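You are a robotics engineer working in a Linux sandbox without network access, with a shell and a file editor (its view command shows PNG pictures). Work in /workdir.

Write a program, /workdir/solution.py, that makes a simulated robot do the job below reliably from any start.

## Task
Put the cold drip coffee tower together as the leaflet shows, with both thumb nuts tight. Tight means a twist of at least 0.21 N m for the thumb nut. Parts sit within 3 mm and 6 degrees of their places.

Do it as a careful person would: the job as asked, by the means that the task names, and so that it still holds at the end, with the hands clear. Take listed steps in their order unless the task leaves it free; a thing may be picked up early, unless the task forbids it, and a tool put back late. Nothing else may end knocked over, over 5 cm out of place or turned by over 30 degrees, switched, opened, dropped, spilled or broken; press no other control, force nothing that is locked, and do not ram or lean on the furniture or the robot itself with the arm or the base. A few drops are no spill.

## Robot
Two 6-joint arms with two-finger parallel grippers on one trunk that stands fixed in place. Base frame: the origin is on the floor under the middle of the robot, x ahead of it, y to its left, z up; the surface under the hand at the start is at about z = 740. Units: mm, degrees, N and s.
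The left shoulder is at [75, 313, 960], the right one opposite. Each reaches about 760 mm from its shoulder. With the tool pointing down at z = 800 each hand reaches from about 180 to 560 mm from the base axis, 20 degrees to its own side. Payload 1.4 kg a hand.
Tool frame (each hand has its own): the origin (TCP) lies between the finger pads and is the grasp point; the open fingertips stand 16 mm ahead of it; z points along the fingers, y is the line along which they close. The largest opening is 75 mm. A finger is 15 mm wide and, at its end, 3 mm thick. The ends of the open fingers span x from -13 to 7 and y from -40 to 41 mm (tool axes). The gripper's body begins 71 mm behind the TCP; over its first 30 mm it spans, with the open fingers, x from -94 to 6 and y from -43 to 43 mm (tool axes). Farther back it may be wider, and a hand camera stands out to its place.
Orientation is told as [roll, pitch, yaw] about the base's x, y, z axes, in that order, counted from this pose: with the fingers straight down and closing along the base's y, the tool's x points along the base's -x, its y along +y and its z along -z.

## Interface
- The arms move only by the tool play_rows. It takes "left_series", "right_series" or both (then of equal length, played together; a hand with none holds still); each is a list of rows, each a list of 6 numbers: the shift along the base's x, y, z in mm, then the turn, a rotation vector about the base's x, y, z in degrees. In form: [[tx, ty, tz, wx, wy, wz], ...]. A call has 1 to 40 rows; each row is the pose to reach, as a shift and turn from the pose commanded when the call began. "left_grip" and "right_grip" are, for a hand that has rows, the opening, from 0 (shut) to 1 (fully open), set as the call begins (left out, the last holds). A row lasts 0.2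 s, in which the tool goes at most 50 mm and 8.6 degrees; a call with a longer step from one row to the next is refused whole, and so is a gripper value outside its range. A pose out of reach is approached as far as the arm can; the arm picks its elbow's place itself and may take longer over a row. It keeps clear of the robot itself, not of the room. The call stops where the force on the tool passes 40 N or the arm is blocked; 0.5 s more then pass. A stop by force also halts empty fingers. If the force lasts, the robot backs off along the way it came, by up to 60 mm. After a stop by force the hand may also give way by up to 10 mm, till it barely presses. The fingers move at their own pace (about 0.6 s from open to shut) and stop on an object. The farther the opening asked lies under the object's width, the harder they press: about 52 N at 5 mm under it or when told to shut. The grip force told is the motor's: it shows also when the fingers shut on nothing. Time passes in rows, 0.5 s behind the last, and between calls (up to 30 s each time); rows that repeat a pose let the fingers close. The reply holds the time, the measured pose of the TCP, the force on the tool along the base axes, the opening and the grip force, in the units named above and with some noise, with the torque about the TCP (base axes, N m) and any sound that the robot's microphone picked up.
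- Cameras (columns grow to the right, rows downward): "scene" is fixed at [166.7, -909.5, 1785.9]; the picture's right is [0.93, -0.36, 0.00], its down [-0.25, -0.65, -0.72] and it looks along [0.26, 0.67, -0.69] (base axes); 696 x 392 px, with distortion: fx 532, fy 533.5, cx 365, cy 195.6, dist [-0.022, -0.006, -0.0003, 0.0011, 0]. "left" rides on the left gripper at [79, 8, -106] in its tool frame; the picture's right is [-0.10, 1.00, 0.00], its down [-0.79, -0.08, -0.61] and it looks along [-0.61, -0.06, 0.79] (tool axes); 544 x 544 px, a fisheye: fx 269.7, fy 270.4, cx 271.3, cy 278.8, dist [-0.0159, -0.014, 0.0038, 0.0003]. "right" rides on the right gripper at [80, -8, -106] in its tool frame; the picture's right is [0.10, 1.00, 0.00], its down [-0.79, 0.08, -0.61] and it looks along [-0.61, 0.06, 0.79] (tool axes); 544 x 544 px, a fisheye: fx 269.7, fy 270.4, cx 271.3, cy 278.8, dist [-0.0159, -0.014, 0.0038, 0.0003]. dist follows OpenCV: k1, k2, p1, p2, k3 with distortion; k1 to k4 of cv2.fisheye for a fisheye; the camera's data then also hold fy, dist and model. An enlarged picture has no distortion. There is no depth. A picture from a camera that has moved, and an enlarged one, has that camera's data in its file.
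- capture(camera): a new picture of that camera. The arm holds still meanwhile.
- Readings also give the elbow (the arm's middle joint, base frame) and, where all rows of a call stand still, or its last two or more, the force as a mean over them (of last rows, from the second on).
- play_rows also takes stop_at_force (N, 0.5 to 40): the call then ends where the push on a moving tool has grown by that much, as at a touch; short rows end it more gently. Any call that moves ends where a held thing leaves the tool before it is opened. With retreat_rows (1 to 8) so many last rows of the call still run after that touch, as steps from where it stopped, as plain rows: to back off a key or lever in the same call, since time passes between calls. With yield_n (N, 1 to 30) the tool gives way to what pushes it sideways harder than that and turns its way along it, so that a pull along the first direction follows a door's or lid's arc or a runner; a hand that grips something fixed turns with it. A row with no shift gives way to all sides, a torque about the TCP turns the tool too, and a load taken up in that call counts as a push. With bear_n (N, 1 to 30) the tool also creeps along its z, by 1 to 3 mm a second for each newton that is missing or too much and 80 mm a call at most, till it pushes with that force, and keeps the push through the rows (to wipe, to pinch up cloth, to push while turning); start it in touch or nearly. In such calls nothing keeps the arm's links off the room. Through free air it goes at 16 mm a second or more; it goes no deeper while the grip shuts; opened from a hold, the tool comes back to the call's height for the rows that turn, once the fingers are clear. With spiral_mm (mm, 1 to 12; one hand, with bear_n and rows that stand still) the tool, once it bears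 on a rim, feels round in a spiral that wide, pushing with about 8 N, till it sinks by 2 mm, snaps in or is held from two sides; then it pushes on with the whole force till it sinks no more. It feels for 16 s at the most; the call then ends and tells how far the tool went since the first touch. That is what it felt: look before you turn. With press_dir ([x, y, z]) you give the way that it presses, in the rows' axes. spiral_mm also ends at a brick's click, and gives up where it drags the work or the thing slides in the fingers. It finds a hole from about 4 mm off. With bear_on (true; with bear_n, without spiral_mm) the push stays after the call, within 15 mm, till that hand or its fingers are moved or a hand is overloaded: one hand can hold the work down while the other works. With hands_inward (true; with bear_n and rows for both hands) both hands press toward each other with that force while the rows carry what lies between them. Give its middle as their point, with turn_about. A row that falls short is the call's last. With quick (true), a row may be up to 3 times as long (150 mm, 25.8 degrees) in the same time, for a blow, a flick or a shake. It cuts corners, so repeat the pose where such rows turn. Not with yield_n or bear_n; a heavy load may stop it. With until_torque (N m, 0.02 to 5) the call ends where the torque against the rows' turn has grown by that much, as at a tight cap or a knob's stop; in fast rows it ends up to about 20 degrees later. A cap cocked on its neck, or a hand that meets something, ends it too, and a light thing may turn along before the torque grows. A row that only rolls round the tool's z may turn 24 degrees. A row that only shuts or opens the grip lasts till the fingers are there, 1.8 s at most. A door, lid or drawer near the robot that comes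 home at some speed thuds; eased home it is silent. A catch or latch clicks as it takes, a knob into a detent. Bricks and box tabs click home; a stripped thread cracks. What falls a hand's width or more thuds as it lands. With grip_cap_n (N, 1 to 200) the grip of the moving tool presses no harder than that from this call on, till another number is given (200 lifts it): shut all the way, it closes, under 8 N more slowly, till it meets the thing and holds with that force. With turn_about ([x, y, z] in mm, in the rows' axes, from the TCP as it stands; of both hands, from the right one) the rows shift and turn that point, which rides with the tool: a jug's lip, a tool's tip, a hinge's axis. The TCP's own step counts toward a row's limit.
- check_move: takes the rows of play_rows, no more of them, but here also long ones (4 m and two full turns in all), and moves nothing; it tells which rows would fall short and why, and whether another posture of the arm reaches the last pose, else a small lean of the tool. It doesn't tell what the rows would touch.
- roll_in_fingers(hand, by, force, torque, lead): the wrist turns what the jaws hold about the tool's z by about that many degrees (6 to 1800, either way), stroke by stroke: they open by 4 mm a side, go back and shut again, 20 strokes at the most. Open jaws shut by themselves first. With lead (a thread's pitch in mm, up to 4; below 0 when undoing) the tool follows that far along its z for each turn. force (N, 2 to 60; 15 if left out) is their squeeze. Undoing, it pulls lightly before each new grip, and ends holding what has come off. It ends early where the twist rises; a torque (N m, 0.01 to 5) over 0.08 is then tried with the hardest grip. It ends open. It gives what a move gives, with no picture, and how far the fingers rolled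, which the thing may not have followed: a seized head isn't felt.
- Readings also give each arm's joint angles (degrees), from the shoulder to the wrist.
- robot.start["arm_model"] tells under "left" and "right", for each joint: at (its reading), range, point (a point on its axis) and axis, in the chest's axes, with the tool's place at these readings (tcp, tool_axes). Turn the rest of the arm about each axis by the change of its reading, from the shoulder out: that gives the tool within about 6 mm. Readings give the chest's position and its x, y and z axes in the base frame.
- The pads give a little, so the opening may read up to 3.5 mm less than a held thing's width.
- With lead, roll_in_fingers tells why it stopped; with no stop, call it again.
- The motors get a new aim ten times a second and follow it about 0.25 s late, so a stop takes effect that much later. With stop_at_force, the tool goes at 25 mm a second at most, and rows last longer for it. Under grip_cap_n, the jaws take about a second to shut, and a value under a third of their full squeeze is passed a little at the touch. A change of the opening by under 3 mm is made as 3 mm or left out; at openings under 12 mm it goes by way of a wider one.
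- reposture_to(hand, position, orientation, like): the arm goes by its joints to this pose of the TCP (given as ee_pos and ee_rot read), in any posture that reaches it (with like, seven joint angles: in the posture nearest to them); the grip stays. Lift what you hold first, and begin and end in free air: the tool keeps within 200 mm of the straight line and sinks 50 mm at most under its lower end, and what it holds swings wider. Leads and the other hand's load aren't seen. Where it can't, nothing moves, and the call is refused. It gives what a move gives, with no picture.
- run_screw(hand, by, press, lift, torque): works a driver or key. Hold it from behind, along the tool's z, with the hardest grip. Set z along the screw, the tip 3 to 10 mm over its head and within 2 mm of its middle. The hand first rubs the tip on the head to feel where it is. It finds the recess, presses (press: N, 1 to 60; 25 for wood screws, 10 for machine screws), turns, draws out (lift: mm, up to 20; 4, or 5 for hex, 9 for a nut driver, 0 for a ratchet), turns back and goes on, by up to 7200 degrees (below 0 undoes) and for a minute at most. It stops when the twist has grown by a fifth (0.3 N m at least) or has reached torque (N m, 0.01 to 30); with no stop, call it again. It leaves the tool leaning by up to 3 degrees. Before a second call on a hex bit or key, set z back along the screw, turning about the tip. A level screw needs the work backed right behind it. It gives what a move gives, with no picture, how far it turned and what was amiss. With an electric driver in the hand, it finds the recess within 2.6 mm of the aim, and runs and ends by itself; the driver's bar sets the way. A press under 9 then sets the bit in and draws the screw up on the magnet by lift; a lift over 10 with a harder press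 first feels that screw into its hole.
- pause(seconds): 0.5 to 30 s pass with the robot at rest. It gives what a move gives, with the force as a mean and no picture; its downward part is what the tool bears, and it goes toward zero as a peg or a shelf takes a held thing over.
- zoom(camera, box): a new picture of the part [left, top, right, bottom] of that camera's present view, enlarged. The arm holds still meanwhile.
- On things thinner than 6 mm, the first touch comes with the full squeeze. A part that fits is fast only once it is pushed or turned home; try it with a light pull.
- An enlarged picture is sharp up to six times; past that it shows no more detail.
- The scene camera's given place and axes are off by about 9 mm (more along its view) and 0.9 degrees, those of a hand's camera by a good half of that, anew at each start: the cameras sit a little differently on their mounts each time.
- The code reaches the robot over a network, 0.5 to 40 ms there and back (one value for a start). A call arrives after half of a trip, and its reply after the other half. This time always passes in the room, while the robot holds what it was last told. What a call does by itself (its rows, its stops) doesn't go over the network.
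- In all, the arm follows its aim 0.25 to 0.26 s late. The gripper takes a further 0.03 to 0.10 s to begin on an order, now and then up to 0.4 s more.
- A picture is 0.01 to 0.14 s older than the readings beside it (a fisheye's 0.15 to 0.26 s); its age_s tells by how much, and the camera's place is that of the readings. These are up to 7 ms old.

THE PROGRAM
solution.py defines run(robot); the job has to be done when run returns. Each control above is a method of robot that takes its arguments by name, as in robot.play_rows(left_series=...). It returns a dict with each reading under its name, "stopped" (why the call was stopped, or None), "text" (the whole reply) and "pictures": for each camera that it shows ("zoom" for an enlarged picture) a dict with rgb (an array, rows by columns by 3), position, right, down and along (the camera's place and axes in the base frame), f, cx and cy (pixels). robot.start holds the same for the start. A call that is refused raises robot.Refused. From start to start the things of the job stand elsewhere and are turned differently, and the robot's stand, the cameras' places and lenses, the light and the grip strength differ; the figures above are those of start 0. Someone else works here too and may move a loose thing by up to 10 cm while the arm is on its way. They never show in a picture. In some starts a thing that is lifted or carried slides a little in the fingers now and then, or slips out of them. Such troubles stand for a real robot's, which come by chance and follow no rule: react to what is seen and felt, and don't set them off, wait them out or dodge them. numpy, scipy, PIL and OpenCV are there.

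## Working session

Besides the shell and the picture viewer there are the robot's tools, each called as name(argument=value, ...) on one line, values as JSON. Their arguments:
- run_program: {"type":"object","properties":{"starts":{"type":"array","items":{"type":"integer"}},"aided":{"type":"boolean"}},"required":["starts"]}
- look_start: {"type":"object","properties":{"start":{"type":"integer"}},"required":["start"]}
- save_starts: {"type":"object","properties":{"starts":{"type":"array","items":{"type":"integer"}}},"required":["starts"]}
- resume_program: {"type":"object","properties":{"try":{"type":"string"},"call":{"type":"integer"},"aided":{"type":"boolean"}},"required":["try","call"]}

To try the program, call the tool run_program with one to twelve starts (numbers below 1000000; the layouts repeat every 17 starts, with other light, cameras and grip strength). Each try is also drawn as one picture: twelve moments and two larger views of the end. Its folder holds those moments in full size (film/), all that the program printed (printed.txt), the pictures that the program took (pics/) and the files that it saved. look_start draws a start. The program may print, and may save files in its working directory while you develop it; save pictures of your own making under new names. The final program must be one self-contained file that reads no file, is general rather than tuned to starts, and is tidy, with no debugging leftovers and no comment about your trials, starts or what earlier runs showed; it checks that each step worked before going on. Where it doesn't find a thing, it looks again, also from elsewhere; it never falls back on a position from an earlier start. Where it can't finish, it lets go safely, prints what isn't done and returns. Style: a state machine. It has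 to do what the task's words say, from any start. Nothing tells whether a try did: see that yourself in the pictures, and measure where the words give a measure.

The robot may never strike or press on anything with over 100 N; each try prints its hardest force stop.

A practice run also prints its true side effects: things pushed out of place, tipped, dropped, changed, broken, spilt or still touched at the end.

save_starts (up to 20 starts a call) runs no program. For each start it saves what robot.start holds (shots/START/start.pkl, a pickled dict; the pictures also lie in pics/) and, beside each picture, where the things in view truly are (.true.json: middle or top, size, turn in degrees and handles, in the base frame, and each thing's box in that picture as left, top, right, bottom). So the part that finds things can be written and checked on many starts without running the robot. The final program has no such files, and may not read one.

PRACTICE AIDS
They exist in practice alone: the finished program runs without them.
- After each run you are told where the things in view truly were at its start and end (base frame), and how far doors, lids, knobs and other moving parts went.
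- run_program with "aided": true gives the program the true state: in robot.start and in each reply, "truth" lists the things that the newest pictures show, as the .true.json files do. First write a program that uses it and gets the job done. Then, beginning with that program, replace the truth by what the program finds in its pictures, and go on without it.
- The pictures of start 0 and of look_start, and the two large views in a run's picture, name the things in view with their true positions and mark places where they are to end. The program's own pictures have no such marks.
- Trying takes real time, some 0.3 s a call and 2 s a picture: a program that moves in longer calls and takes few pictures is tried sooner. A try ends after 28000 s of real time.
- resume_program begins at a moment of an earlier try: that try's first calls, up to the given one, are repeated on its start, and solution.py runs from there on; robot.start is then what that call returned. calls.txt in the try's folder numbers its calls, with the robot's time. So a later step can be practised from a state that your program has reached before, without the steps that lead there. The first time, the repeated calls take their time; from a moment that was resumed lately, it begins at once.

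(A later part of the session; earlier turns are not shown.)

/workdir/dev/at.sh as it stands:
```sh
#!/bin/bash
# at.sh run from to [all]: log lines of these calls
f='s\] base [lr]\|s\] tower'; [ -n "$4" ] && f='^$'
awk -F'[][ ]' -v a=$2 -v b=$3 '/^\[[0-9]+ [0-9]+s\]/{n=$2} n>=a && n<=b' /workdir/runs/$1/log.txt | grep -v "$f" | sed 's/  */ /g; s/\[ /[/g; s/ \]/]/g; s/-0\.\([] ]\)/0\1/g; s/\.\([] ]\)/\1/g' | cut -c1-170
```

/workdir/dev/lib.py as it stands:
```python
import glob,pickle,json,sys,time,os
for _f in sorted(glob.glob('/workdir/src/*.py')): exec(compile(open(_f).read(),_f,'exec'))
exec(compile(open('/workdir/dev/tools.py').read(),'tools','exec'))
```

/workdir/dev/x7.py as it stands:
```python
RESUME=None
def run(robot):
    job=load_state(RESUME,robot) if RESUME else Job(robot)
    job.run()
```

```bash
cd /workdir && cat src/60_eyes*
```

```text
# ----------------------------------------------------------------------------------------------
# Looking: keeps the room's things and the arms' errors up to date.
# ----------------------------------------------------------------------------------------------

PLAIN_FIT = 0.45  # the quality below which a fit is not believed
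TILE = 130


def centred(thing):
    """A held thing's pose in the hand; the flat pads bring a round one's axis into their middle."""
    if not thing.shape.round:
        return thing.in_hand
    axis, grip = thing.in_hand[:3, 2], UP * inverse(thing.in_hand)[2, 3]
    step = np.r_[-apply(thing.in_hand, grip) * EY, turn_vector(turn_onto(axis, axis * [1, 0, 1]))]
    return nudged(thing.in_hand, step, grip)


class Eyes:
    def __init__(self, room):
        self.room, self.base, self.calibration = room, room.base, Calibration(room.arms)
        self.frame = BASE  # the base with the sleeves and shelves that are on it
        self.pushed = 500.0  # how far the base may have been moved since it was last seen

    def others(self, thing):
        """Shapes and poses of all that may stand in front of the thing."""
        held = [(arm.held, arm.tool @ arm.held.in_hand) for arm in self.room.arms if arm.held]
        standing = [(other, other.pose) for other in self.room.standing()
                    if not (thing is self.base and other.fitted and other.shape in (SLEEVE, SHELF))]
        return [(other.shape, place) for other, place in standing + held if other is not thing]

    def sight_fingers(self, view):
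        shape = finger_shape(view.opening)
        for side in (1, -1):
            view.enlarge(apply(view.tool, shape.skin[shape.skin[:, 1] * side > 0]), 16)
        steps = grid(spaced(-9, 9, 1), spaced(-9, 9, 1), spaced(-8, 8, 2)) @ view.camera[:3, :3].T
        places, support = view.match(shape, view.tool, np.hstack([steps, 0 * steps]), 0.7)
        fit = view.fit(shape, places[support.argmax()], (2.5, 1.5, 1, 0.7), view.tool,
                       within(8, 0.3))
        log('fingers', view.arm.name, fit.quality, difference(fit.pose, view.tool))
        if fit.quality > 0.6:
            self.calibration.add(view, shape, fit)
        return fit.quality > 0.6

    @staticmethod
    def view_of_table(arm, points):
        """A view with enlarged tiles wherever it shows some of the points."""
        view = View(arm)
        pixels = view.pixels(points)
        tiles, counts = np.unique(pixels[view.whole.shows(pixels)] // TILE, axis=0, return_counts=True)
        for tile in tiles[counts > 6]:
            view.enlarge_box(*(tile * TILE - 4), *(tile * TILE + TILE + 4))
        return view

    def search(self, views, near=None):
        """Looks in the views for the boards and the parts whose places are not known."""
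        room = self.room
        known = [(thing.shape, thing.pose) for thing in room.standing() if thing.shape is not PEG]
        for view in views:
            view.locate()
        if len(room.boards) < BOARDS:
            search = Search(views, room.floor, known + [(BOARD, board) for board in room.boards])
            room.boards += [place for _, place in search.find(BOARD, BOARDS - len(room.boards))]
            log('boards', *[np.r_[b[:2, 3], heading(b[:3, 0])] for b in room.boards])
        search = Search(views, room.surface, known)
        for shape in dict.fromkeys(PARTS):
            lost = [thing for thing in room.loose(shape) if thing.lost]
            for thing, (merit, place) in zip(lost, search.find(shape, len(lost), near) if lost else []):
                if shape in (SLEEVE, SHELF) and place[2, 2] < 0:
                    place = nudged(place, np.r_[0, 0, 0, 180 * place[:3, 0]], shape.middle)
                if shape is SLEEVE and thing.pose is None and place[2, 2] > 0.9:
                    room.things.append(Thing(PEG, place))
                thing.pose, thing.lost = room.unsunk(shape, place), False
                log('found', shape.name, merit, thing.middle, thing.tilt, heading(place[:3, 2]))

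    @staticmethod
    def base_by_colour(finder):
        """Fits of the bare base, for a view whose direction may be some degrees off."""
        view, leans = finder.view, grid([0], [0], [0], *[spaced(-6, 6, 0.6)] * 2, spaced(-3, 3, 1))
        fits = [view.fit(BASE, guess, (16, 10, 6), guess, within([40, 40, 15], [2.5, 2.5, 10]))
                for seeds in finder.patches(BASE, None)
                for guess in finder.guesses(BASE, seeds, resting_ways(BASE, False))]
        for count in (len(fits), 2):
            ranked = sorted(fits, key=lambda fit: -finder.merit(BASE, fit))
            fits = []
            for place in distinct(BASE, [fit.pose for fit in ranked], 2, count):
                places, support = view.match(BASE, place, leans, 1.0, UP * PLATE)
                fits += [view.fit(BASE, start, (6, 4, 3, 2))
                         for start in distinct(BASE, places[np.argsort(-support)[:60]], 2.5, 3)]
        return fits

    def tower_by_edges(self, view):
        """Fits of the tower all around its last place."""
        last, guesses, fits = self.base.pose, [], []
        steps = grid(*[spaced(-18, 18, 4)] * 2, [0], [0], [0], spaced(-6, 6, 3))
        for step in grid(*[spaced(-120, 120, 40)] * 2, [0], [0], [0], spaced(-90, 75, 15)):
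            if norm(step[:2]) < 130:
                places, support = view.match(self.frame, nudged(last, step), steps, 1.6)
                guesses.append((support.max(), places[support.argmax()]))
        for guess in distinct(BASE, [place for _, place in sorted(guesses, key=first)[::-1]], 10, 8):
            self.room.move_tower(guess)
            view.in_front = self.others(self.base)
            fits.append(view.fit(self.frame, guess, (8, 6, 4, 3, 2), guess, within([9, 9, 4], [1, 1, 4])))
        self.room.move_tower(last)
        return fits

    def search_base(self, view):
        """Looks for the lost base in a view. Tells whether it is there."""
        finder = Finder(view, self.room.floor, [])
        built = any(thing.fitted for thing in self.room.things)
        best = max(self.tower_by_edges(view) if built else self.base_by_colour(finder),
                   key=lambda fit: finder.merit(BASE, fit), default=None)
        log('search base', view.arm.name, best and finder.merit(BASE, best))
        if best is None or finder.merit(BASE, best) < 0.85 * GOOD_FIT:
            return False
        if built:
            self.room.move_tower(best.pose)
            view.in_front = self.others(self.base)
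        self.enlarge_base(view, best.pose)
        fit = view.fit(self.frame, best.pose, (3, 2, 1.2, 1))
        if fit.quality < (PLAIN_FIT if built else GOOD_FIT):
            return False
        self.learn_from_base(view, fit)
        return True

    @staticmethod
    def enlarge_base(view, place):
        view.enlarge(apply(place, BASE.skin[BASE.skin[:, 2] < PLATE + 8]))
        for x in (-ROD_X, ROD_X):
            view.enlarge(apply(place, [[x, 0, ROD_TOP + 6], [x, 0, ROD_TOP - 70]]), 14)

    def lose_base(self):
        self.base.lost, self.pushed = True, 500.0

    def learn_from_base(self, view, fit):
        base, calibration = self.base, self.calibration
        base.pose, base.lost = fit.pose if base.pose is None else base.pose, False
        fit = fit._replace(pose=nearest_turn(BASE, fit.pose, base.pose))
        if self.pushed:
            calibration.new_station(fit.pose, self.pushed)
        self.pushed = 0.0
        calibration.add(view, BASE, fit)
        self.room.move_tower(calibration.base())
        log('base', view.arm.name, fit.quality, fit.in_sight, calibration.stations[-1],
            difference(view.camera @ calibration.sightings[-1][5], base.pose, UP * ROD_TOP))

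    def view_of_tower(self, arm):
        """A view whose place is worked out from the tower that it shows."""
        view, base = View(arm), self.base
        fit = self.refit_near(view, base, 5, 0.5)
        if fit.quality < PLAIN_FIT + 0.12:
            slides = grid(*[spaced(-24, 24, 2.5)] * 2, [-3, 0, 3], [0], [0], spaced(-12, 12, 1.5))
            slid = self.refit(view, base, base.pose, within([20, 20, 5], [0.7, 0.7, 8]), slides)
            fit = max(fit, slid, self.refit_near(view, base, 13, 1), key=lambda fit: fit.quality)
        log('tower', arm.name, fit.quality, fit.in_sight, difference(fit.pose, base.pose, UP * 200))
        if fit.quality < PLAIN_FIT:
            self.lose_base()
            raise Setback("the tower is not where it was")
        if norm(difference(fit.pose, base.pose, BASE.middle)[[0, 1, 5]]) > 6:
            self.pushed = 10.0
        seen = view.to_camera @ fit.pose
        self.learn_from_base(view, fit)
        weight = trust(BASE, view, fit)
        left = difference(view.camera @ seen, base.pose, BASE.middle)
        step = np.linalg.solve(weight + within(1.2, 0.3), weight @ left)
        view.locate(base.pose @ inverse(nudged(base.pose, step, BASE.middle)))
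        return view

    def refit(self, view, thing, expected, known, steps=None, about=None):
        """Fits a thing near where it is expected, starting also from the best of these steps."""
        shape = self.frame if thing is self.base else thing.shape
        view.in_front, starts = self.others(thing), [expected]

        def merit(fit):
            off = difference(nearest_turn(shape, fit.pose, expected), expected, shape.middle)
            return fit.quality - 0.03 * np.log1p(off @ known @ off)

        if steps is not None:
            places, support = view.match(shape, expected, steps, 1.0, about)
            starts += distinct(shape, places[np.argsort(-support)[:80]], 3.5, 5)
            fits = [view.fit(shape, start, (4, 2.5, 1.5), expected, known) for start in starts]
            starts = distinct(shape, [fit.pose for fit in sorted(fits, key=merit)[::-1]], 1, 3)
        if thing is self.base:
            self.enlarge_base(view, starts[0])
        else:
            view.enlarge(apply(starts[0], shape.skin), 8)
        return max((view.fit(shape, start, (2.5, 1.5, 1, 0.7), expected, known)
                    for start in starts + [expected] * (steps is not None)), key=merit)

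    def refit_near(self, view, thing, doubt, lean):
        """Fits a thing that is within about doubt mm and lean degrees of its last known pose."""
        shape, steps = thing.shape, None
        if doubt > 2:
            steps = grid(*[spaced(-doubt, doubt, 1.6)] * 2, spaced(-doubt, doubt, 5), [0], [0],
                         [0] if shape.round else np.linspace(-1, 1, 5) * doubt * 40 / shape.radius)
            steps[:, :3] = steps[:, :3] @ turn_onto(UP, unit(thing.middle - view.eye)).T
        return self.refit(view, thing, thing.pose, within(doubt, [lean, lean, max(lean, doubt / 2)]), steps)

    def measure(self, views, thing, doubt, lean):
        return fused(thing.shape, views, [self.refit_near(view, thing, doubt, lean) for view in views])

    def measure_over(self, views, thing, seat, height):
        """Fits a thing that should be on its seat, but may have stuck up to so high over it."""
        seat = nearest_turn(thing.shape, seat, thing.pose)
        steps = grid(*[[-1.7, 0, 1.7]] * 2, spaced(-2, height + 4, 2), [0], [0], [0])
        known = within([2.5, 2.5, 6], [3, 3, 2])
        fits = [self.refit(view, thing, seat, known, steps) for view in views]
        log('over', [f.quality for f in fits], [f.in_sight for f in fits],
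            *[difference(f.pose, seat)[:5] for f in fits])
        return fused(thing.shape, views, fits)

    def fit_held(self, view, holder, slide, swing):
        """Fits what the hand of the view `holder` holds, which may have slid and swung so far."""
        thing, axes = holder.arm.held, holder.tool[:3, :3]
        aside = 0.4 if view is holder and thing.shape.round else 2.0
        steps = grid(spaced(-slide, slide, 1.7), [0] if aside < 1 else [-1.7, 0, 1.7],
                     spaced(-slide, slide, 1.7), [0], spaced(-swing, swing, max(90 / thing.shape.radius, swing / 12)), [0])
        known = within([slide / 2 + 1, aside, slide / 2 + 1], [aside, swing / 2 + 1, aside], axes)
        return self.refit(view, thing, holder.tool @ centred(thing), known,
                          steps @ np.kron(np.eye(2), axes.T), inverse(thing.in_hand)[:3, 3])

    def measure_held(self, views, settled):
        """Finds how the first view's hand holds its thing. Tells whether that could be seen."""
        tool, thing = views[0].tool, views[0].arm.held
        fits = []
        for view in views:
            tried = []
            enough = PLAIN_FIT + (0.05 if fits and fits[0].quality > PLAIN_FIT + 0.2 else 0.15)
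            for slide, swing in [(1.7, 2), (7, 10), (13, 24)][0 if settled else 1:]:
                if all(fit.quality < enough for fit in tried):
                    tried.append(self.fit_held(view, views[0], slide, swing))
            fits.append(max(tried, key=lambda fit: fit.quality))
        fit, expected = fused(thing.shape, views, fits), tool @ thing.in_hand
        log('held', [f.quality for f in fits], [f.in_sight for f in fits], difference(fit.pose, expected)[:5],
            *[difference(f.pose, fit.pose)[:3] for f in fits], views[0].opening)
        if fit.quality > PLAIN_FIT:
            thing.in_hand = inverse(tool) @ nearest_turn(thing.shape, fit.pose, expected)
        return fit.quality > PLAIN_FIT
```

```bash
cd /workdir && bash dev/at.sh 044_start55 626 1500 | grep -v -- '-- \| down \|line up\|arrived' | cut -c1-150 | head -130
```

```text
[626 507s] take sleeve left pitch 72.0 0.66 0.7 [-6.3 -7.5 -12.8 0.8 -1.1 0.2] [-16.5 21.2 132.8 0.7 65.9 65.7]
[631 515s] gripped 18.5 [2 -0.6 0.8 -0.3 -0.8 0]
[644 521s] SETBACK Setback('the tower is not where it was') 
[654 534s] search base left 0.4
[659 542s] search base right 0.69
[678 556s] held [0.76, 0.77] [0.76, 0.69] [-1.5 5.6 -2.2 4.9 0.4] [-0.1 0.1 -1.7] [1.2 0.9 0.2] 17.7
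[692 563s] held [0.76, 0.79] [0.85, 0.68] [-0.8 2 -3.2 0.1 0.1] [0 0.4 0.4] [0.3 0.3 -0.1] 17.7
[702 564s] held [0.76, 0.82] [0.87, 0.62] [0.5 -1.4 1 -0.3 -0.2] [-0.4 2.5 -0.5] [2.3 1.9 0.6] 17.7
[713 567s] held [0.76, 0.85] [0.87, 0.65] [-0.9 2.2 -1.3 0.4 0.2] [0.1 -0.3 0.4] [0.2 0.2 -0.6] 17.7
[725 571s] held [0.75, 0.84] [0.87, 0.66] [-0.2 0 -0.4 -0.1 0] [0 0.1 0.5] [1 0.9 -1.2] 17.7
[731 587s] stirred [-0.7 -2.6 -1.8] [-2.4 0.3 -5 0 1.6 0.2]
[739 606s] stirred [0.4 -2.6 -59.7] [-2.6 -1 -2.6 -0.1 0.6 -0.5]
[742 618s] stirred [1 -2 -67] [-2 -1.4 -2.2 -0.1 0.2 -0.5]
[748 633s] seated [-14.5 -13 -13.5] [0.1 0.2 -4.4 0.3 0.5 -0.1] [-2.3 6 11.5]
[750 636s] let go [1.3 1.7 -0.2 -0.2 -0.1 -0.1]
[766 636s] over [0.81, 0.5] [1.0, 0.92] [-0.3 1.3 1 0 0.3] [2.5 3.6 113 -1 2.4]
[766 636s] check sleeve 0.81 [10.2 -4.7 5.2] 7.49
[766 636s] move sleeve 9.95 [335.7 127.6 809.8] 7.49 to [335.4 121.9 762] 0.0 False
[770 642s] take sleeve left pitch 80.0 0.81 0.94 [-5.4 -4 -5.5 -8.1 -0.5 0.4] [-8.9 20.2 154.4 -42.8 61.5 41.8]
[775 652s] gripped 17.9 [2.9 0.8 0 0.3 -0.5 0.7]
[792 668s] SETBACK Setback('the tower is not where it was') 
[802 682s] search base left 0.54
[810 690s] search base right 0.75
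[832 703s] held [0.65, 0.93] [0.71, 0.66] [0.9 1.6 4.9 1 -0.1] [-0.6 0.4 -4.3] [-2.7 -3.8 0.7] 17.9
[832 703s] SETBACK Setback('the sleeve has turned too far in the fingers') 
[837 710s] held [0.64] [0.71] [-4.2 -0.2 -0.5 0 1.8] [0 0 0] 17.9
[843 719s] let go [0.8 0.2 2.3 -0.3 -0.2 0.1]
[869 728s] found sleeve 0.64 [414.8 398.4 791.6] 4.21 -2.4
[869 728s] pull right -1 [390.4 121.8 67.3] [336.8 -0.7 66.4]
[877 737s] near 0.76 0.45 [-1.7 1.5 -1 2.9 -0.2 0.6]
[880 742s] gripped 18.4 [1.3 -0.4 -0.3 -0.1 -0.1 -0.3]
[881 746s] pulled [2.5 6.6 1.6 0.6 -0.5 0.3] [1.4 5.5 -1.5]
[882 748s] pulled [0 0.4 3.5 0.7 -0.5 0.3] [3.2 4.8 -2.6] 18.2
[884 750s] expected [337.6 1] 66.41
[894 764s] search base left 0.6
[902 772s] search base right 0.57
[907 777s] pull left 1 [350.2 -5.2 55] [319.5 11.5 86.4]
[913 782s] near 0.66 0.55 [6.9 -5.9 -0.4 0 0.7 -0.4]
[916 787s] gripped 7.7 [1.3 0.5 -1.2 0.1 0.1 0.7]
[917 791s] pulled [17.4 6.7 -0.2 1.6 -1.3 4.5] [3.6 3.5 -1.1]
[918 793s] pulled [5.2 2.5 1.2 1.3 -2 4.9] [3.5 5.1 -1] 7.8
[920 796s] expected [326.3 14.6] 86.42
[930 809s] search base left 0.51
[938 817s] search base right 0.38
[941 823s] search base right 0.18
[944 828s] search base right 0.52
[949 834s] move sleeve 33.5 [414.8 398.4 791.6] 4.21 to [457 15 740] 0.0 True
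[953 842s] take sleeve left pitch 24.0 0.46 0.48 [-14.6 -8 2.9 -2 -1.4 0.2] [12.2 23.6 115.2 22.3 -8.9 -10.9]
[956 847s] gripped 17.7 [0.5 0.9 0.3 0.3 -0.1 0]
[961 853s] held [0.69] [0.66] [2.9 -7.2 -2.6 -2.3 -1.1] [0 0 0] 17.7
[970 865s] let go [0.3 1.1 4 -0.4 -0.4 0.1]
[970 865s] move sleeve 7.57 [457 15 783] 0.0 to [325.1 92 762] 0.0 False
[974 870s] take sleeve left pitch 72.0 0.77 1.0 [6.9 -4.8 -4.5 -1.3 0.9 -1.1] [-23.9 42.8 123.4 -51.3 42 21.3]
[979 877s] gripped 19.0 [-0.9 -0.5 -1.1 -0.1 0.3 0.1]
[994 886s] held [0.78, 0.82] [0.83, 0.75] [-2.7 -0.1 0.2 1.1 0.3] [0.3 -1.4 0.6] [0.2 0.2 -0.1] 19.0
[1006 889s] held [0.76, 0.86] [0.84, 0.68] [-0.3 0.5 -0.7 0.2 0.1] [0.4 -1.8 1] [0.4 0.4 -0.2] 19.0
[1017 891s] held [0.76, 0.89] [0.84, 0.68] [-0.2 -0.1 -0.1 -0.1 0] [0.3 -1.2 0.8] [0.6 0.5 -0.3] 19.0
[1029 918s] stirred [-0.1 -3.9 -108.2] [-3.4 0 -4.3 0.3 1 -0.3]
[1034 935s] stirred [-0.4 -4.5 -203.5] [-2.8 0 -3.3 0.7 1.1 -0.3]
[1036 939s] stopped play_rows stopped in row 9 (left hand): the force on the tool passed its limit at 47 N (the readings are from after the stop); the
[1036 939s] SETBACK Setback('the left hand was stopped') 
[1054 955s] held [0.6, 0.78] [0.64, 0.63] [-1.7 6.3 10.7 4.2 1.3] [-0.8 4.5 0] [0.3 0.2 -0.1] 17.7
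[1065 959s] held [0.71, 0.77] [0.63, 0.6] [-0.7 1.4 -0.4 0.6 0.3] [-0.1 0.5 0.4] [0.4 0.4 -0.1] 17.7
[1077 963s] held [0.61, 0.83] [0.65, 0.6] [0.3 0.3 0 -0.7 -0.3] [-0.5 3 0.2] [-0.1 -0.1 0] 17.7
[1088 987s] stirred [0 -2.2 -64.2] [-2.3 0.1 -2.7 0.1 0.8 -0.5]
[1093 999s] stopped play_rows stopped in row 5 (left hand): the force on the tool passed its limit at 47 N (the readings are from after the stop); the
[1093 999s] SETBACK Setback('the left hand was stopped') 
[1116 1012s] SETBACK Setback('the tower is not where it was') 
[1126 1028s] search base left 0.53
[1134 1036s] search base right 0.62
[1143 1043s] held [0.64] [0.76] [-0.5 0.3 -1.8 0.2 -0.3] [0 0 0] 17.7
[1152 1056s] let go [0.8 -0.1 3.7 0 -0.7 0.3]
[1255 1086s] found sleeve 0.82 [417.3 -198.8 791.3] 2.12 -14.53
[1255 1086s] pull right -1 [345.7 81.1 73.4] [323.1 -29.6 77.9]
[1261 1101s] near 0.74 0.48 [-1.1 -0.7 -3.2 0.4 0.2 -0.1]
[1263 1105s] gripped 19.0 [1 0.1 -1.5 0.1 -0.1 -0.1]
[1264 1111s] pulled [-2.2 10.7 9.6 2 -0.6 2.4] [1.3 6.9 -1.8]
[1265 1113s] pulled [-2.5 0.2 8.2 2 -0.3 2.8] [1 6.4 -0.9] 18.9
[1267 1116s] expected [318.4 -29.5] 77.86
[1277 1130s] search base left 0.52
[1285 1137s] search base right 0.48
[1290 1142s] move sleeve 8.18 [417.3 -198.8 791.3] 2.12 to [371.3 33.3 762] 0.0 False
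[1294 1147s] take sleeve right pitch 72.0 0.82 1.0 [-4.2 0.7 -4.9 -1 -2.3 0.9] [34.9 23.5 155.7 -65.3 46.9 16.6]
[1297 1153s] gripped 18.5 [0.1 0 -0.4 0 0 0]
[1310 1163s] held [0.85, 0.86] [0.73, 0.7] [1.4 0.5 -2.9 -1 1.1] [0.6 0.4 -0.5] [-1.4 2.1 0.6] 18.5
[1323 1169s] held [0.82, 0.81] [0.73, 0.65] [-0.5 -0.2 -0.1 0.1 -0.1] [0.8 0.6 -0.1] [0 0.1 0.1] 18.5
[1333 1172s] held [0.81, 0.82] [0.76, 0.64] [-0.2 -0.3 -0.7 0.3 0.3] [-2 -1.3 -2] [0 0.1 0.6] 18.5
[1343 1174s] held [0.75, 0.84] [0.73, 0.64] [0.4 0.2 0.4 -0.4 -0.4] [1 0.7 0.3] [0.1 -0.1 -0.1] 18.5
[1356 1198s] stopped play_rows stopped in row 9 (right hand): the force on the tool passed its limit at 44 N (the readings are from after the stop); t
[1356 1198s] SETBACK Setback('the right hand was stopped') 
[1369 1206s] held [0.81, 0.8] [0.72, 0.64] [-8.4 -4.5 3.2 -1.6 3.6] [2.6 1.9 -0.2] [0 0 0.3] 17.7
[1380 1211s] held [0.79, 0.84] [0.72, 0.58] [-0.4 -0.1 0.1 0.1 0.3] [0.1 0.2 -0.3] [0.6 -0.8 1.2] 17.7
[1390 1214s] held [0.77, 0.74] [0.71, 0.58] [-0.4 -0.2 0 -0.3 0.3] [-0.1 -0.1 0.1] [0.4 -0.5 0.2] 17.7
[1399 1216s] held [0.81, 0.84] [0.71, 0.58] [1.1 0.8 0 0.3 -0.2] [-0.8 -0.6 -0.2] [0.3 -0.4 0.3] 17.7
[1412 1238s] stopped play_rows stopped in row 6 (right hand): the force on the tool passed its limit at 50 N (the readings are from after the stop); t
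[1412 1238s] SETBACK Setback('the right hand was stopped') 
[1419 1249s] held [0.9] [0.72] [-0.6 0.4 1.9 0 0.9] [0 0 0] 17.9
[1426 1259s] let go [-0.2 -0.8 3 -0.6 -0.2 0.4]
[1451 1268s] found sleeve 0.76 [299.1 -307.3 749.7] 89.9 -2.34
[1451 1268s] move sleeve 8.36 [299.1 -307.3 749.7] 89.9 to [372.4 34.2 762] 0.0 False
[1455 1275s] take sleeve right pitch 70.0 0.72 1.0 [-7.8 -1.5 -6.2 0.5 0.7 0.1] [2 43.2 103.4 49.7 6.2 0.6]
[1459 1281s] gripped 18.0 [-1.1 -0.9 -0.3 0 0.2 0]
[1460 1283s] stopped play_rows stopped in row 7 (right hand): the held thing left the tool; the commanded pose is now the measured one
[1460 1283s] SETBACK Setback('the sleeve has slipped out of the fingers') 
[1489 1296s] found sleeve 0.72 [290.8 -303.8 750.6] 89.16 -174.02
[1489 1296s] move sleeve 31.32 [290.8 -303.8 750.6] 89.16 to [270.5 -346.2 750] 90.0 True
[1493 1304s] take sleeve right pitch 100.0 0.81 1.0 [1.5 -0.2 -6.8 0.3 -0.2 0.2] [-0.2 17.4 138.4 11.8 -2 -10.1]
[1496 1309s] gripped 18.0 [-0.4 0.1 0 0 0.2 -0.3]
```

```bash
cd /workdir && bash dev/at.sh 044_start55 1500 3200 | grep -v -- '-- \| down \|line up\|arrived\|held\|support' | cut -c1-140 | head -110; grep -n "def fused" -A22 src/*.py | cut -d- -f3- | head -50; grep -n "def trust" -A16 src/*.py | cut -d- -f3-
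```

```text
[1507 1322s] let go [2.1 -0.9 2.8 0 -0.4 0.2]
[1507 1322s] move sleeve 7.84 [292 -309 750] 90.0 to [372.4 34.2 762] 0.0 False
[1513 1330s] take sleeve right pitch 70.0 0.91 1.0 [-0.6 1.1 -7.6 0.8 0.1 -0.1] [21.7 34.4 120.2 37.3 16.5 -41.4]
[1518 1336s] gripped 17.9 [0 0.4 0.1 0.1 0 0]
[1571 1375s] stirred [0.6 -1.3 -5.6] [-1.3 0.4 -4.1 -0.4 0.3 0.2]
[1580 1394s] seated [15.3 -6.7 -13.3] [-0.3 0.3 -5.6 -0.1 0.7 0.3] [-1.9 -1.4 5.1]
[1582 1397s] let go [0.6 -1.3 1.6 0.3 0.3 -0.1]
[1595 1397s] over [0.6, 0.79] [0.25, 0.79] [-11.4 -9.4 78.1 -5.9 8.7] [-0.6 -1.4 -0.9 -1.1 -0.7]
[1595 1397s] check sleeve 0.79 [-3.1 -3 7.7] 6.24
[1595 1397s] move sleeve 7.97 [372.4 34.5 812.4] 6.24 to [374 34.8 762] 0.0 False
[1602 1411s] take sleeve left pitch 72.0 0.79 0.98 [2.1 -3 -6.1 1.9 2.2 0.3] [-28.4 35.5 149.7 -80.4 34.3 12.5]
[1606 1416s] gripped 17.7 [2 0.3 0.7 0.1 -0.6 0.3]
[1609 1423s] seated [-9.4 -20.5 0.8] [-0.3 -0.2 -4.7 0.9 -0.1 0.3] [-0.9 1.2 3]
[1611 1426s] let go [0.6 -0.6 2.9 -0.3 -0.7 0]
[1627 1426s] over [0.87, 0.83] [0.66, 0.93] [0 1 0.4 1.5 -0.2] [0.2 -0.5 -0.5 -1.6 -0.3]
[1627 1426s] check sleeve 0.87 [0.4 0.4 -0.3] 0.35
[1627 1426s] pull left 1 [342.7 -36.8 58.2] [311.1 -5.3 92.5]
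[1633 1431s] near 0.65 0.69 [1.4 2.3 0 -0.2 0.7 0.3]
[1636 1435s] gripped 19.4 [0.5 1.7 -2.9 0.3 0.2 0.4]
[1637 1442s] pulled [13.8 -1.2 3.8 -0.2 -1.5 1.8] [2.9 -1.5 -0.5]
[1638 1443s] pulled [2.3 3.8 3.9 0 -1.3 2.5] [3.8 1.4 -1.2] 19.4
[1640 1446s] expected [313.2 -0.6] 92.5
[1650 1460s] search base left 0.46
[1658 1467s] search base right 0.52
[1663 1473s] move shelf 4.63 [512.6 341.5 754.2] 0.12 to [305.9 2.1 848] 0.0 False
[1667 1476s] take shelf left pitch 22.0 0.81 1.0 [-2.2 0.1 -6.1 0 1.2 0.5] [4.1 43.2 96.2 18.4 2 12.5]
[1670 1486s] gripped 24.1 [1.6 0.9 0.6 0.2 0 0.2]
[1719 1526s] stirred [0.4 -0.6 -16.9] [-1 -1.3 0.9 0.1 0.4 -0.2]
[1726 1538s] seated [0.3 -0.7 0.2] [-1 -0.4 -2.8 -0.1 0.4 -0.1] [-1.9 1.2 4.9]
[1728 1541s] let go [0.7 -0.8 9.8 -0.4 -0.2 0]
[1738 1541s] over [0.75, 0.83] [0.76, 0.68] [-0.2 0.5 -0.1 0 0.1] [-0.4 0.3 -0.2 0.1 -0.2]
[1738 1541s] check shelf 0.83 [0.5 0.2 -0.3] 0.22
[1738 1541s] move filter cup 6.44 [636.3 -223.5 780] 0.15 to [305.1 1 838] 0.0 False
[1745 1558s] take filter cup right pitch 30.0 0.73 1.0 [4.9 -1.4 -5.4 0.2 -0.8 -12.7] [10 59.9 57.2 29.3 6.1 0.3]
[1748 1563s] gripped 51.2 [-0.5 -0.6 -1.5 0.1 0.2 0.1]
[1751 1567s] SETBACK Setback('the filter cup has slipped out of the fingers') 
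[1872 1608s] found filter cup 0.5 [600.7 -157.3 780.3] 1.0 -146.59
[1872 1608s] move filter cup 5.78 [600.7 -157.3 780.3] 1.0 to [305.1 1 838] 0.0 False
[1876 1637s] take filter cup right pitch 30.0 0.74 0.83 [-5.9 -1.5 -4.4 0.9 -0.1 -4.7] [14.4 55.3 66 27.5 -10.8 -30.1]
[1880 1643s] gripped 51.2 [0.3 0.5 0.1 -0.1 -0.1 -0.4]
[1942 1676s] seated [-0.8 -1.3 -0.2] [0.4 -0.6 -3 0 0.1 0.1] [0 -1.2 1.8]
[1944 1679s] let go [1 0.1 4.4 0.6 -0.6 0]
[1954 1679s] over [0.72, 0.77] [0.68, 0.39] [0.1 0 -0.8 0.1 0.8] [0.4 -1.6 0 -0.1 0.1]
[1954 1679s] check filter cup 0.77 [0.1 0 0] 0.15
[1954 1679s] move sieve 5.17 [556.1 -177 768.1] 0.29 to [305.1 -0.1 864] 0.0 False
[1958 1685s] take sieve right pitch 30.0 0.19 1.0 [-4.6 -3.2 -10.8 -0.7 -1.4 -2.5] [17.1 43.1 88.2 15.6 8.5 4.9]
[1958 1685s] SETBACK Setback('the sieve is not where it was') 
[1978 1694s] found sieve 0.76 [448.2 -231.5 768.1] 0.33 2.04
[1978 1694s] move sieve 6.47 [448.2 -231.5 768.1] 0.33 to [305.1 -0.1 864] 0.0 False
[1982 1701s] take sieve right pitch 10.0 0.77 0.15 [3.5 0.1 -12.9 3.6 -1.1 0.3] [12.8 35.4 98.1 33.5 1.2 -16.7]
[1988 1708s] gripped 12.6 [-0.8 -0.2 0 0.1 0 0.1]
[2032 1736s] seated [0.8 0.8 0.1] [-0.2 -0.2 -3.2 0 0 -0.1] [0.1 -0.1 1.3]
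[2034 1739s] let go [-0.6 1.6 1.9 0.4 -0.4 -0.2]
[2044 1739s] over [0.79, 0.7] [0.65, 0.24] [1.9 1.1 -1.1 0.3 1.1] [3.6 -0.7 1.3 -1.6 -3.3]
[2044 1739s] check sieve 0.79 [2 1.2 0.4] 1.28
[2044 1739s] move sleeve 4.82 [415.8 -245.4 791] 0.15 to [305 -73.1 860] 0.0 False
[2049 1748s] take sleeve right pitch 48.0 0.3 0.93 [7.1 -10.4 7.9 -1.2 11.4 -0.7] [10.2 8.4 150 -30.5 0.5 -6.6]
[2049 1748s] SETBACK Setback('the sleeve is not where it was') 
[2170 1785s] found sleeve 0.64 [294.2 301.9 768.7] 89.71 0.79
[2170 1785s] move sleeve 6.03 [294.2 301.9 768.7] 89.71 to [304.2 70.9 860] 0.0 False
[2174 1801s] take sleeve left pitch 72.0 0.85 1.0 [-5.4 -1.6 3.9 -1.9 1.8 -0.2] [-0.4 42.3 104.9 50.7 -0.7 2.8]
[2178 1806s] gripped 17.9 [0.2 -0.1 0.1 0.1 0 0.1]
[2217 1850s] stirred [-2.3 -4.5 -99.4] [-3.1 0.6 -5.3 0.8 1.1 -0.1]
[2220 1862s] stirred [-1.8 -5.9 -99.7] [-4.3 0.1 -5.3 0.8 1.2 -0.1]
[2223 1874s] stirred [-1.2 -6.9 -99.3] [-5.6 -1.2 -5.7 0.8 1.5 -0.8]
[2226 1878s] seated [-3 -8.9 5.8] [-0.6 -0.5 -3.2 0.5 0.2 0.2] [-2.9 4.2 2.8]
[2228 1882s] let go [-1.9 1.5 -2.1 0.2 0.2 -0.1]
[2238 1882s] over [0.63, 0.65] [0.93, 0.93] [0.5 -0.7 -1.6 -1.9 -0.6] [-1.9 -1.3 2.2 0.5 -0.4]
[2238 1882s] check sleeve 0.65 [0.3 0 -0.5] 0.33
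[2238 1882s] move sleeve 6.06 [401.4 391.3 791] 0.13 to [309.4 -71.6 860] 0.0 False
[2242 1887s] take sleeve left pitch 48.0 0.35 0.97 [1.8 12.1 5.5 1.2 11.1 -0.4] [14.5 11.2 149.8 -28.5 0.5 5.8]
[2242 1887s] SETBACK Setback('the sleeve is not where it was') 
[2480 1998s] found sleeve 0.54 [587.7 -556.1 769.5] 60.81 153.6
[2480 1998s] move sleeve 17.58 [587.7 -556.1 769.5] 60.81 to [309.4 -71.6 860] 0.0 False
[2484 2006s] take sleeve right pitch 16.0 0.38 1.0 [3.6 -1.8 -17.2 0.4 0.3 0.8] [-23.1 51.4 116.7 -61.1 18.8 54.1]
[2484 2006s] SETBACK Setback('the sleeve is not where it was') 
[2628 2064s] found sleeve 0.57 [577.3 -126 785.2] 45.59 -155.71
[2628 2064s] move sleeve 7.13 [577.3 -126 785.2] 45.59 to [309.4 -71.6 860] 0.0 False
[2632 2070s] take sleeve right pitch 24.0 0.35 0.91 [19.2 6 8 -1.2 3.7 0.8] [21.3 40.4 123.1 -53.1 13.4 27.9]
[2632 2070s] SETBACK Setback('the sleeve is not where it was') 
[2655 2082s] found sleeve 0.48 [679.3 -88.2 772.7] 69.03 124.33
[2655 2082s] move tank 16.07 [636.9 -101.9 793] 0.22 to [469 33 740] 0.0 True
[2659 2095s] take tank right pitch 50.0 0.79 1.0 [-10.2 3 -3.7 0.5 -0.7 -14.6] [20.5 51.8 80.4 -6 0.9 -6.3]
[2662 2101s] gripped 54.7 [0 0.4 0.3 -0.2 0.2 -0.1]
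[2675 2118s] let go [2.3 -3.2 5 0.4 -0.5 -0.2]
[2675 2118s] move sleeve 11.71 [679.3 -88.2 772.7] 69.03 to [309.4 -71.6 860] 0.0 False
[2679 2122s] take sleeve right pitch 64.0 0.26 1.0 [9.3 -9 11.1 -1.1 -0.7 0] [27.9 74.4 37.2 33.3 7.6 -89.5]
[2679 2122s] SETBACK Setback('the sleeve is not where it was') 
[2904 2224s] found sleeve 0.51 [499.6 95 815.1] 47.05 119.15
[2904 2224s] move sleeve 7.49 [499.6 95 815.1] 47.05 to [309.4 -71.6 860] 0.0 False
[2908 2232s] take sleeve left pitch 32.0 0.57 0.94 [-21.7 -8.3 -0.2 -6.9 -2.5 -2.5] [-12.2 40 133 -67.2 32.2 -6.3]
[2908 2232s] SETBACK Setback('the sleeve has moved') 
[2909 2233s] move sleeve 8.21 [477.9 86.7 814.9] 54.29 to [309.4 -71.6 860] 0.0 False
[2916 2243s] take sleeve right pitch 72.0 0.2 0.88 [-11 14.6 11.7 0.5 0.5 -1.7] [50.3 49.8 71.7 20.5 3.7 -56]
[2916 2243s] SETBACK Setback('the sleeve is not where it was') 
[3124 2326s] found sleeve 0.48 [261.8 -16.7 799.6] 29.91 83.21
src/30_camera.py:238:def fused(shape, views, fits):
    """One pose from the fits in several views."""
    best = max(fits, key=lambda fit: fit.quality)
    firmness, pull = 1e-6 * np.eye(6), np.zeros(6)
    for view, fit in zip(views, fits):
        weight = trust(shape, view, fit) * (fit.quality / max(best.quality, 0.01)) ** 6
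        firmness += weight
        pull += weight @ difference(nearest_turn(shape, fit.pose, best.pose), best.pose, shape.middle)
    return best._replace(pose=nudged(best.pose, np.linalg.solve(firmness, pull), shape.middle))
src/30_camera.py:227:def trust(shape, view, fit):
    """The firmness of a fit, which is surest across the line of sight."""
    sight, axis = apply(fit.pose, shape.middle) - view.eye, fit.pose[:3, 2]
    floor = within([0.15, 0.15, 0.015 * norm(sight)], [0.5, 0.5, 0.2], turn_onto(UP, unit(sight)))
    if shape.round:
        aside = unit(cross(axis, sight))
        floor[3:, 3:] = within(1, [2, 0.3, 1], np.stack([aside, cross(axis, aside), axis], 1))[3:, 3:]
        fit = fit._replace(firmness=fit.firmness + np.outer(*[np.r_[0, 0, 0, axis]] * 2))
    return np.linalg.inv(scatter(fit, floor))


def fused(shape, views, fits):
    """One pose from the fits in several views."""
    best = max(fits, key=lambda fit: fit.quality)
    firmness, pull = 1e-6 * np.eye(6), np.zeros(6)
    for view, fit in zip(views, fits):
        weight = trust(shape, view, fit) * (fit.quality / max(best.quality, 0.01)) ** 6
```

```bash
cd /workdir && cat dev/see.py dev/pic.py; grep -n "" runs/044_start55/calls.txt | sed -n 536,560p | cut -c1-150
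```

```text
# see.py x.py run from to [size]: replays and shows the refits
exec(open('dev/lib.py').read()); exec(open(sys.argv[1]).read())
ONLY=os.environ.get('ONLY'); lo,hi,size=(list(map(int,sys.argv[3:]))+[330])[:3]; rp=replay_from(sys.argv[2],lo); ims=[]; _r=Eyes.refit
def refit(self,view,thing,*a,**k):
    f=_r(self,view,thing,*a,**k); views=[view]
    if lo<=(rp.i+rp.first)<=hi:
        S=self.frame if thing is self.base else thing.shape
        if not ONLY or ONLY in S.name: ims.extend(label(crop(view,S,f.pose,size),f'{(rp.i+rp.first)} {S.name} {f.quality:.2f} {view.arm.name}') for view in views)
    if (rp.i+rp.first)>hi: raise EOFError
    return f
Eyes.refit=refit
try: run(rp)
except Exception as e: print(repr(e))
sheet(ims,1320//size)
# pic.py run cols size call...: the pictures of these calls (turned upright) -> dev/m.png
exec(open('/workdir/dev/lib.py').read())
rp=Replay(sys.argv[1]); cols,size=int(sys.argv[2]),int(sys.argv[3]); ims=[]
d='/workdir/runs/'+sys.argv[1]; first_=int(open(d+'/from.txt').read().split('_')[-1][:-4]) if os.path.exists(d+'/from.txt') else 0
for n in map(int,sys.argv[4:]):
    r=rp.load(rp.calls[n-first_-1][2],n-first_); k,p=list(r['pictures'].items())[0]; im=p['rgb'] if k=='scene' else p['rgb'][::-1,::-1]
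    s=size/max(im.shape[:2]); im=cv2.resize((255*(im/255.)**.8).astype(np.uint8),None,fx=s,fy=s,interpolation=cv2.INTER_AREA)[:size,:size]
    W=np.zeros((size,size,3),np.uint8); W[:im.shape[0],:im.shape[1]]=im; ims.append(label(W,str(n)))
sheet(ims,cols)
536:536 455.7 s capture
537:537 455.9 s zoom
538:538 455.9 s zoom
539:539 456.0 s zoom
540:540 456.4 s zoom
541:541 456.5 s zoom
542:542 456.5 s zoom
543:543 456.9 s zoom
544:544 456.9 s zoom
545:545 456.9 s zoom
546:546 457.1 s capture
547:547 457.2 s zoom
548:548 457.3 s zoom
549:549 457.3 s zoom
550:550 457.8 s zoom
551:551 457.8 s zoom
552:552 457.9 s zoom
553:553 458.1 s zoom
554:554 458.2 s zoom
555:555 458.2 s zoom
556:556 458.4 s zoom
557:557 458.6 s zoom
558:558 460.2 s check_move
559:559 462.4 s play_rows
560:560 462.4 s capture
```

```bash
cd /workdir && export OMP_NUM_THREADS=1 OPENBLAS_NUM_THREADS=1; time python3 dev/see.py dev/x7.py 044_start55 535 557 330 2>&1 | tail -12 | cut -c1-200; bash dev/at.sh 044_start55 535 557 all
```

```text
EOFError()
[535 456s] let go [-1.8 -0.8 -0.3 0.2 -0.5 0.2]
[535 456s] -- CHECK
[545 456s] tower right 0.74 0.57 [7.5 8.9 -0.5 -0.8 2 3.2]
[545 456s] base right 0.74 0.57 [313.4 3.8 87.4] [5.2 2.2 -0.5 -0.7 1.9 0]
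[555 456s] tower left 0.7 0.48 [16.7 -2.1 2.6 -1.7 0.9 0.2]
[555 456s] base left 0.7 0.48 [329 -1.7 87.5] [2.5 3.8 1 -1.6 0.8 0]
[557 456s] over [0.85, 0.43] [0.93, 0.84] [0.4 -2.5 -0.9 -1.9 0] [6 4.8 82.8 -2.2 3.3]
[557 456s] check sleeve 0.85 [-0.5 -0.2 2.9] 1.74
[557 456s] -- RESEAT
[557 456s] -- TAKE
[557 456s] move sleeve 8.3 [332.3 71 807.9] 1.74 to [332.1 70.2 762] 0.0 False
real	0m5.247s
user	0m4.836s
sys	0m0.299s
```

View /workdir/dev/m.png

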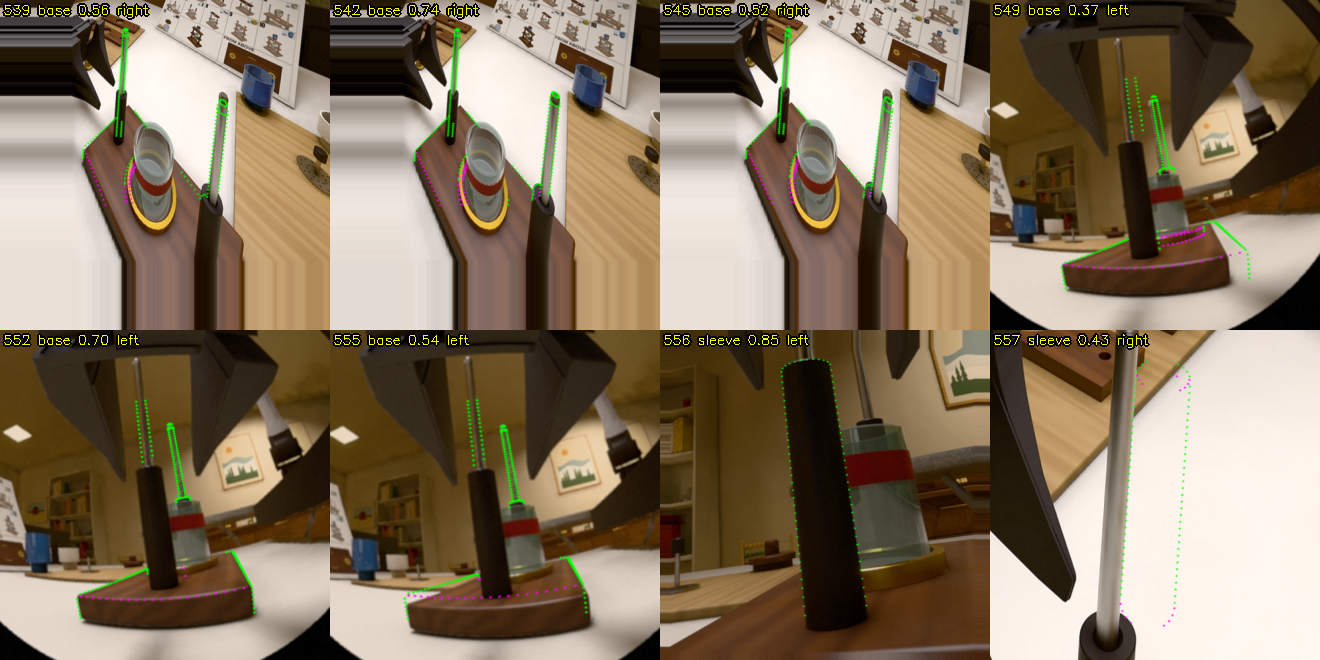

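```bash
cd /workdir && sed -n '/^class Search/,$p' src/35_finder.py; grep -n "def locate" -B22 -A12 src/30_camera.py | cut -d- -f2- | cut -c1-130; grep -n "def move_tower" -B1 -A22 src/50_room.py | cut -d- -f2-
```

```text
class Search:
    """Looks for things in several views at once. A find has to hold in all that show it."""

    def __init__(self, views, floor, known):
        self.finders = [Finder(view, floor, known) for view in views]

    def judged(self, shape, place):
        """The merit of a place in all views, and the place that suits them best."""
        seen, lean = [], 900 / shape.radius ** 1.3
        for finder in self.finders:
            view = finder.view
            if view.open_to(apply(place, shape.skin[::7])).mean() > 0.3:
                across = turn_onto(UP, unit(place[:3, 3] - view.eye)).T
                steps = grid(*[spaced(-8, 8, 2)] * 2, [0]) @ across
                places, support = finder.match(shape, place, np.hstack([steps, 0 * steps]), 1.0)
                start = places[(support - norm(steps) / 400).argmax()]
                seen.append((finder, view.fit(shape, start, (4, 3), place, within(6, lean))))
        if not seen:
            return 0.0, place
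        finders, fits = zip(*seen)
        views, merits, weights = [finder.view for finder in finders], [0.2], [0.15]
        place, last = fused(shape, views, fits).pose, []
        for finder, fit in seen:
            sight = apply(place, shape.middle) - finder.view.eye
            aside = difference(fit.pose, place, shape.middle)[:3]
            start = shift(aside - unit(sight) * dot(aside, unit(sight))) @ place
            last.append(finder.view.fit(shape, start, (3, 2, 1.3), start, within(2.5, lean / 3)))
            merits.append(finder.merit(shape, last[-1]) - (norm(start[:3, 3] - place[:3, 3]) / 25) ** 2)
            weights.append((last[-1].in_sight * 400 / norm(sight)) ** 2)
        upside_down = 0 if shape in (SLEEVE, SHELF) else max(-place[2, 2], 0)
        return np.average(merits, weights=weights) - 0.05 * upside_down, fused(shape, views, last).pose

    def find(self, shape, count=1, near=None):
        """Up to count finds of the shape, as merits and poses, the best first."""
        for finder in self.finders:
            finder.view.in_front = finder.known
        ranked = sorted((pair for finder in self.finders for pair in finder.candidates(shape, near)),
                        key=first, reverse=True)
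        places = distinct(shape, [place for _, place in ranked], 5, 8 + 6 * count)
        found = []
        for merit, place in sorted((self.judged(shape, place) for place in places), key=first, reverse=True):
            if merit > LEAST_MERIT.get(shape, 0.45) and len(found) < count and not any(
                    overlap(shape, place, *other) for other in self.finders[0].known):
                found.append((merit, place))
                for finder in self.finders:
                    finder.explain(shape, place)
        return found


def overlap(shape, place, other, other_place):
    """Whether two things would fill the same room."""
    inside = other.distance(apply(inverse(other_place) @ place, shape.skin))
    return (inside < 1).mean() > 0.3 or norm(apply(place, shape.middle) - apply(other_place, other.middle)) < 18


def apart(shape, place, other):
    """How far a shape is from one pose in the other, turns that leave it the same aside."""
    if shape.round:
        ends = np.array([[0, 0, 0], [0, 0, shape.height]])
        lean = np.radians(angle_between(place[:3, 2], other[:3, 2])) * shape.radius * 0.7
        return max(norm(apply(place, ends) - apply(other, ends)).max(), lean)
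    corner = shape.boxes[0][1]
    ends = np.array([corner, corner * [1, -1, 1]])
    return min(norm(apply(place, ends) - apply(other @ spin(a), ends)).max() for a in (0, 180))


def distinct(shape, places, distance, count):
    """The first few of the places that are apart from each other."""
    chosen = []
    for place in places:
        if len(chosen) < count and all(apart(shape, place, other) > distance for other in chosen):
            chosen.append(place)
    return chosen


def nearest_turn(shape, place, like):
    """The same place for the shape, turned about its axis to lie as near to `like` as can be."""
    own = place[:3, :3].T @ like[:3, :3]
    angle = np.degrees(np.arctan2(own[1, 0] - own[0, 1], own[0, 0] + own[1, 1]))
    return place @ spin(angle if shape.round else 180 * round(angle / 180))
        before, here, after = change[:, :-2], change[:, 1:-1], change[:, 2:]
        peak = (here >= before) & (here > after) & self.shows(line[:, 2:-2])
        strength = peak * here / (profile[:, 2:-2].mean(2) + 30)
        finer = (0.5 * (before - after) / np.minimum(before - 2 * here + after, -1e-6))
        places = (offsets[2:-2] + step * finer.clip(-0.5, 0.5)) / scale[:, None]
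        best = np.argsort(-strength, 1)[:, :3]
        return (np.take_along_axis(places, best, 1), np.take_along_axis(strength, best, 1),
                1 / np.abs(scale))


class View:
    """What a hand's camera shows from one place: the whole picture and enlarged parts of it."""

    def __init__(self, arm):
        self.arm = arm
        self.whole = Picture(arm.robot.capture(camera=arm.name)["pictures"][arm.name])
        self.pictures = [self.whole]
        arm.note(self.whole.told @ inverse(arm.mount))
        self.joints, self.slack, self.opening = arm.joints, arm.slack, arm.opening
        self.in_front, self.other_hand = [], (arm.twin.tool, arm.twin.opening)
        self.locate()

97:    def locate(self, correction=np.eye(4)):
        """Works out where the hand and the camera were, by what is known of the arm now."""
        self.tool = correction @ self.arm.true_pose(self.joints, self.slack)
        self.camera = self.tool @ self.arm.true_mount()
        self.eye, self.to_camera = self.camera[:3, 3], inverse(self.camera)

    def pixels(self, points):
        return self.whole.project(apply(self.to_camera, points))

    def enlarge(self, points, margin=4):
        """Takes an enlarged picture of the points, as far as they are in the field of view."""
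        pixels = self.pixels(points)
        pixels = pixels[self.whole.shows(pixels)]

54:    def move_tower(self, place):
        self.base.pose = place
        for thing in self.things:
            if thing.in_tower is not None:
                thing.pose = place @ thing.in_tower

    def put_on_tower(self, thing, place):
        thing.pose, thing.in_tower, thing.lost = place, inverse(self.base.pose) @ place, False

    @property
    def tower_top(self):
        return max(thing.pose[2, 3] + thing.shape.height for thing in self.things
                   if thing.fitted or thing is self.base)

    def floor(self, points, margin=3.0):
        """The height of the table or of a board under each point."""
        height = np.full(points.shape[:-1], TABLE)
        for board in self.boards:
            own = (points - board[:3, 3]) @ board[:3, :3]
            on = np.all(np.abs(own[..., :2]) < BOARD.boxes[0][1][:2] + margin, -1)
            height[on] = TABLE + BOARD_THICKNESS
        return height
```

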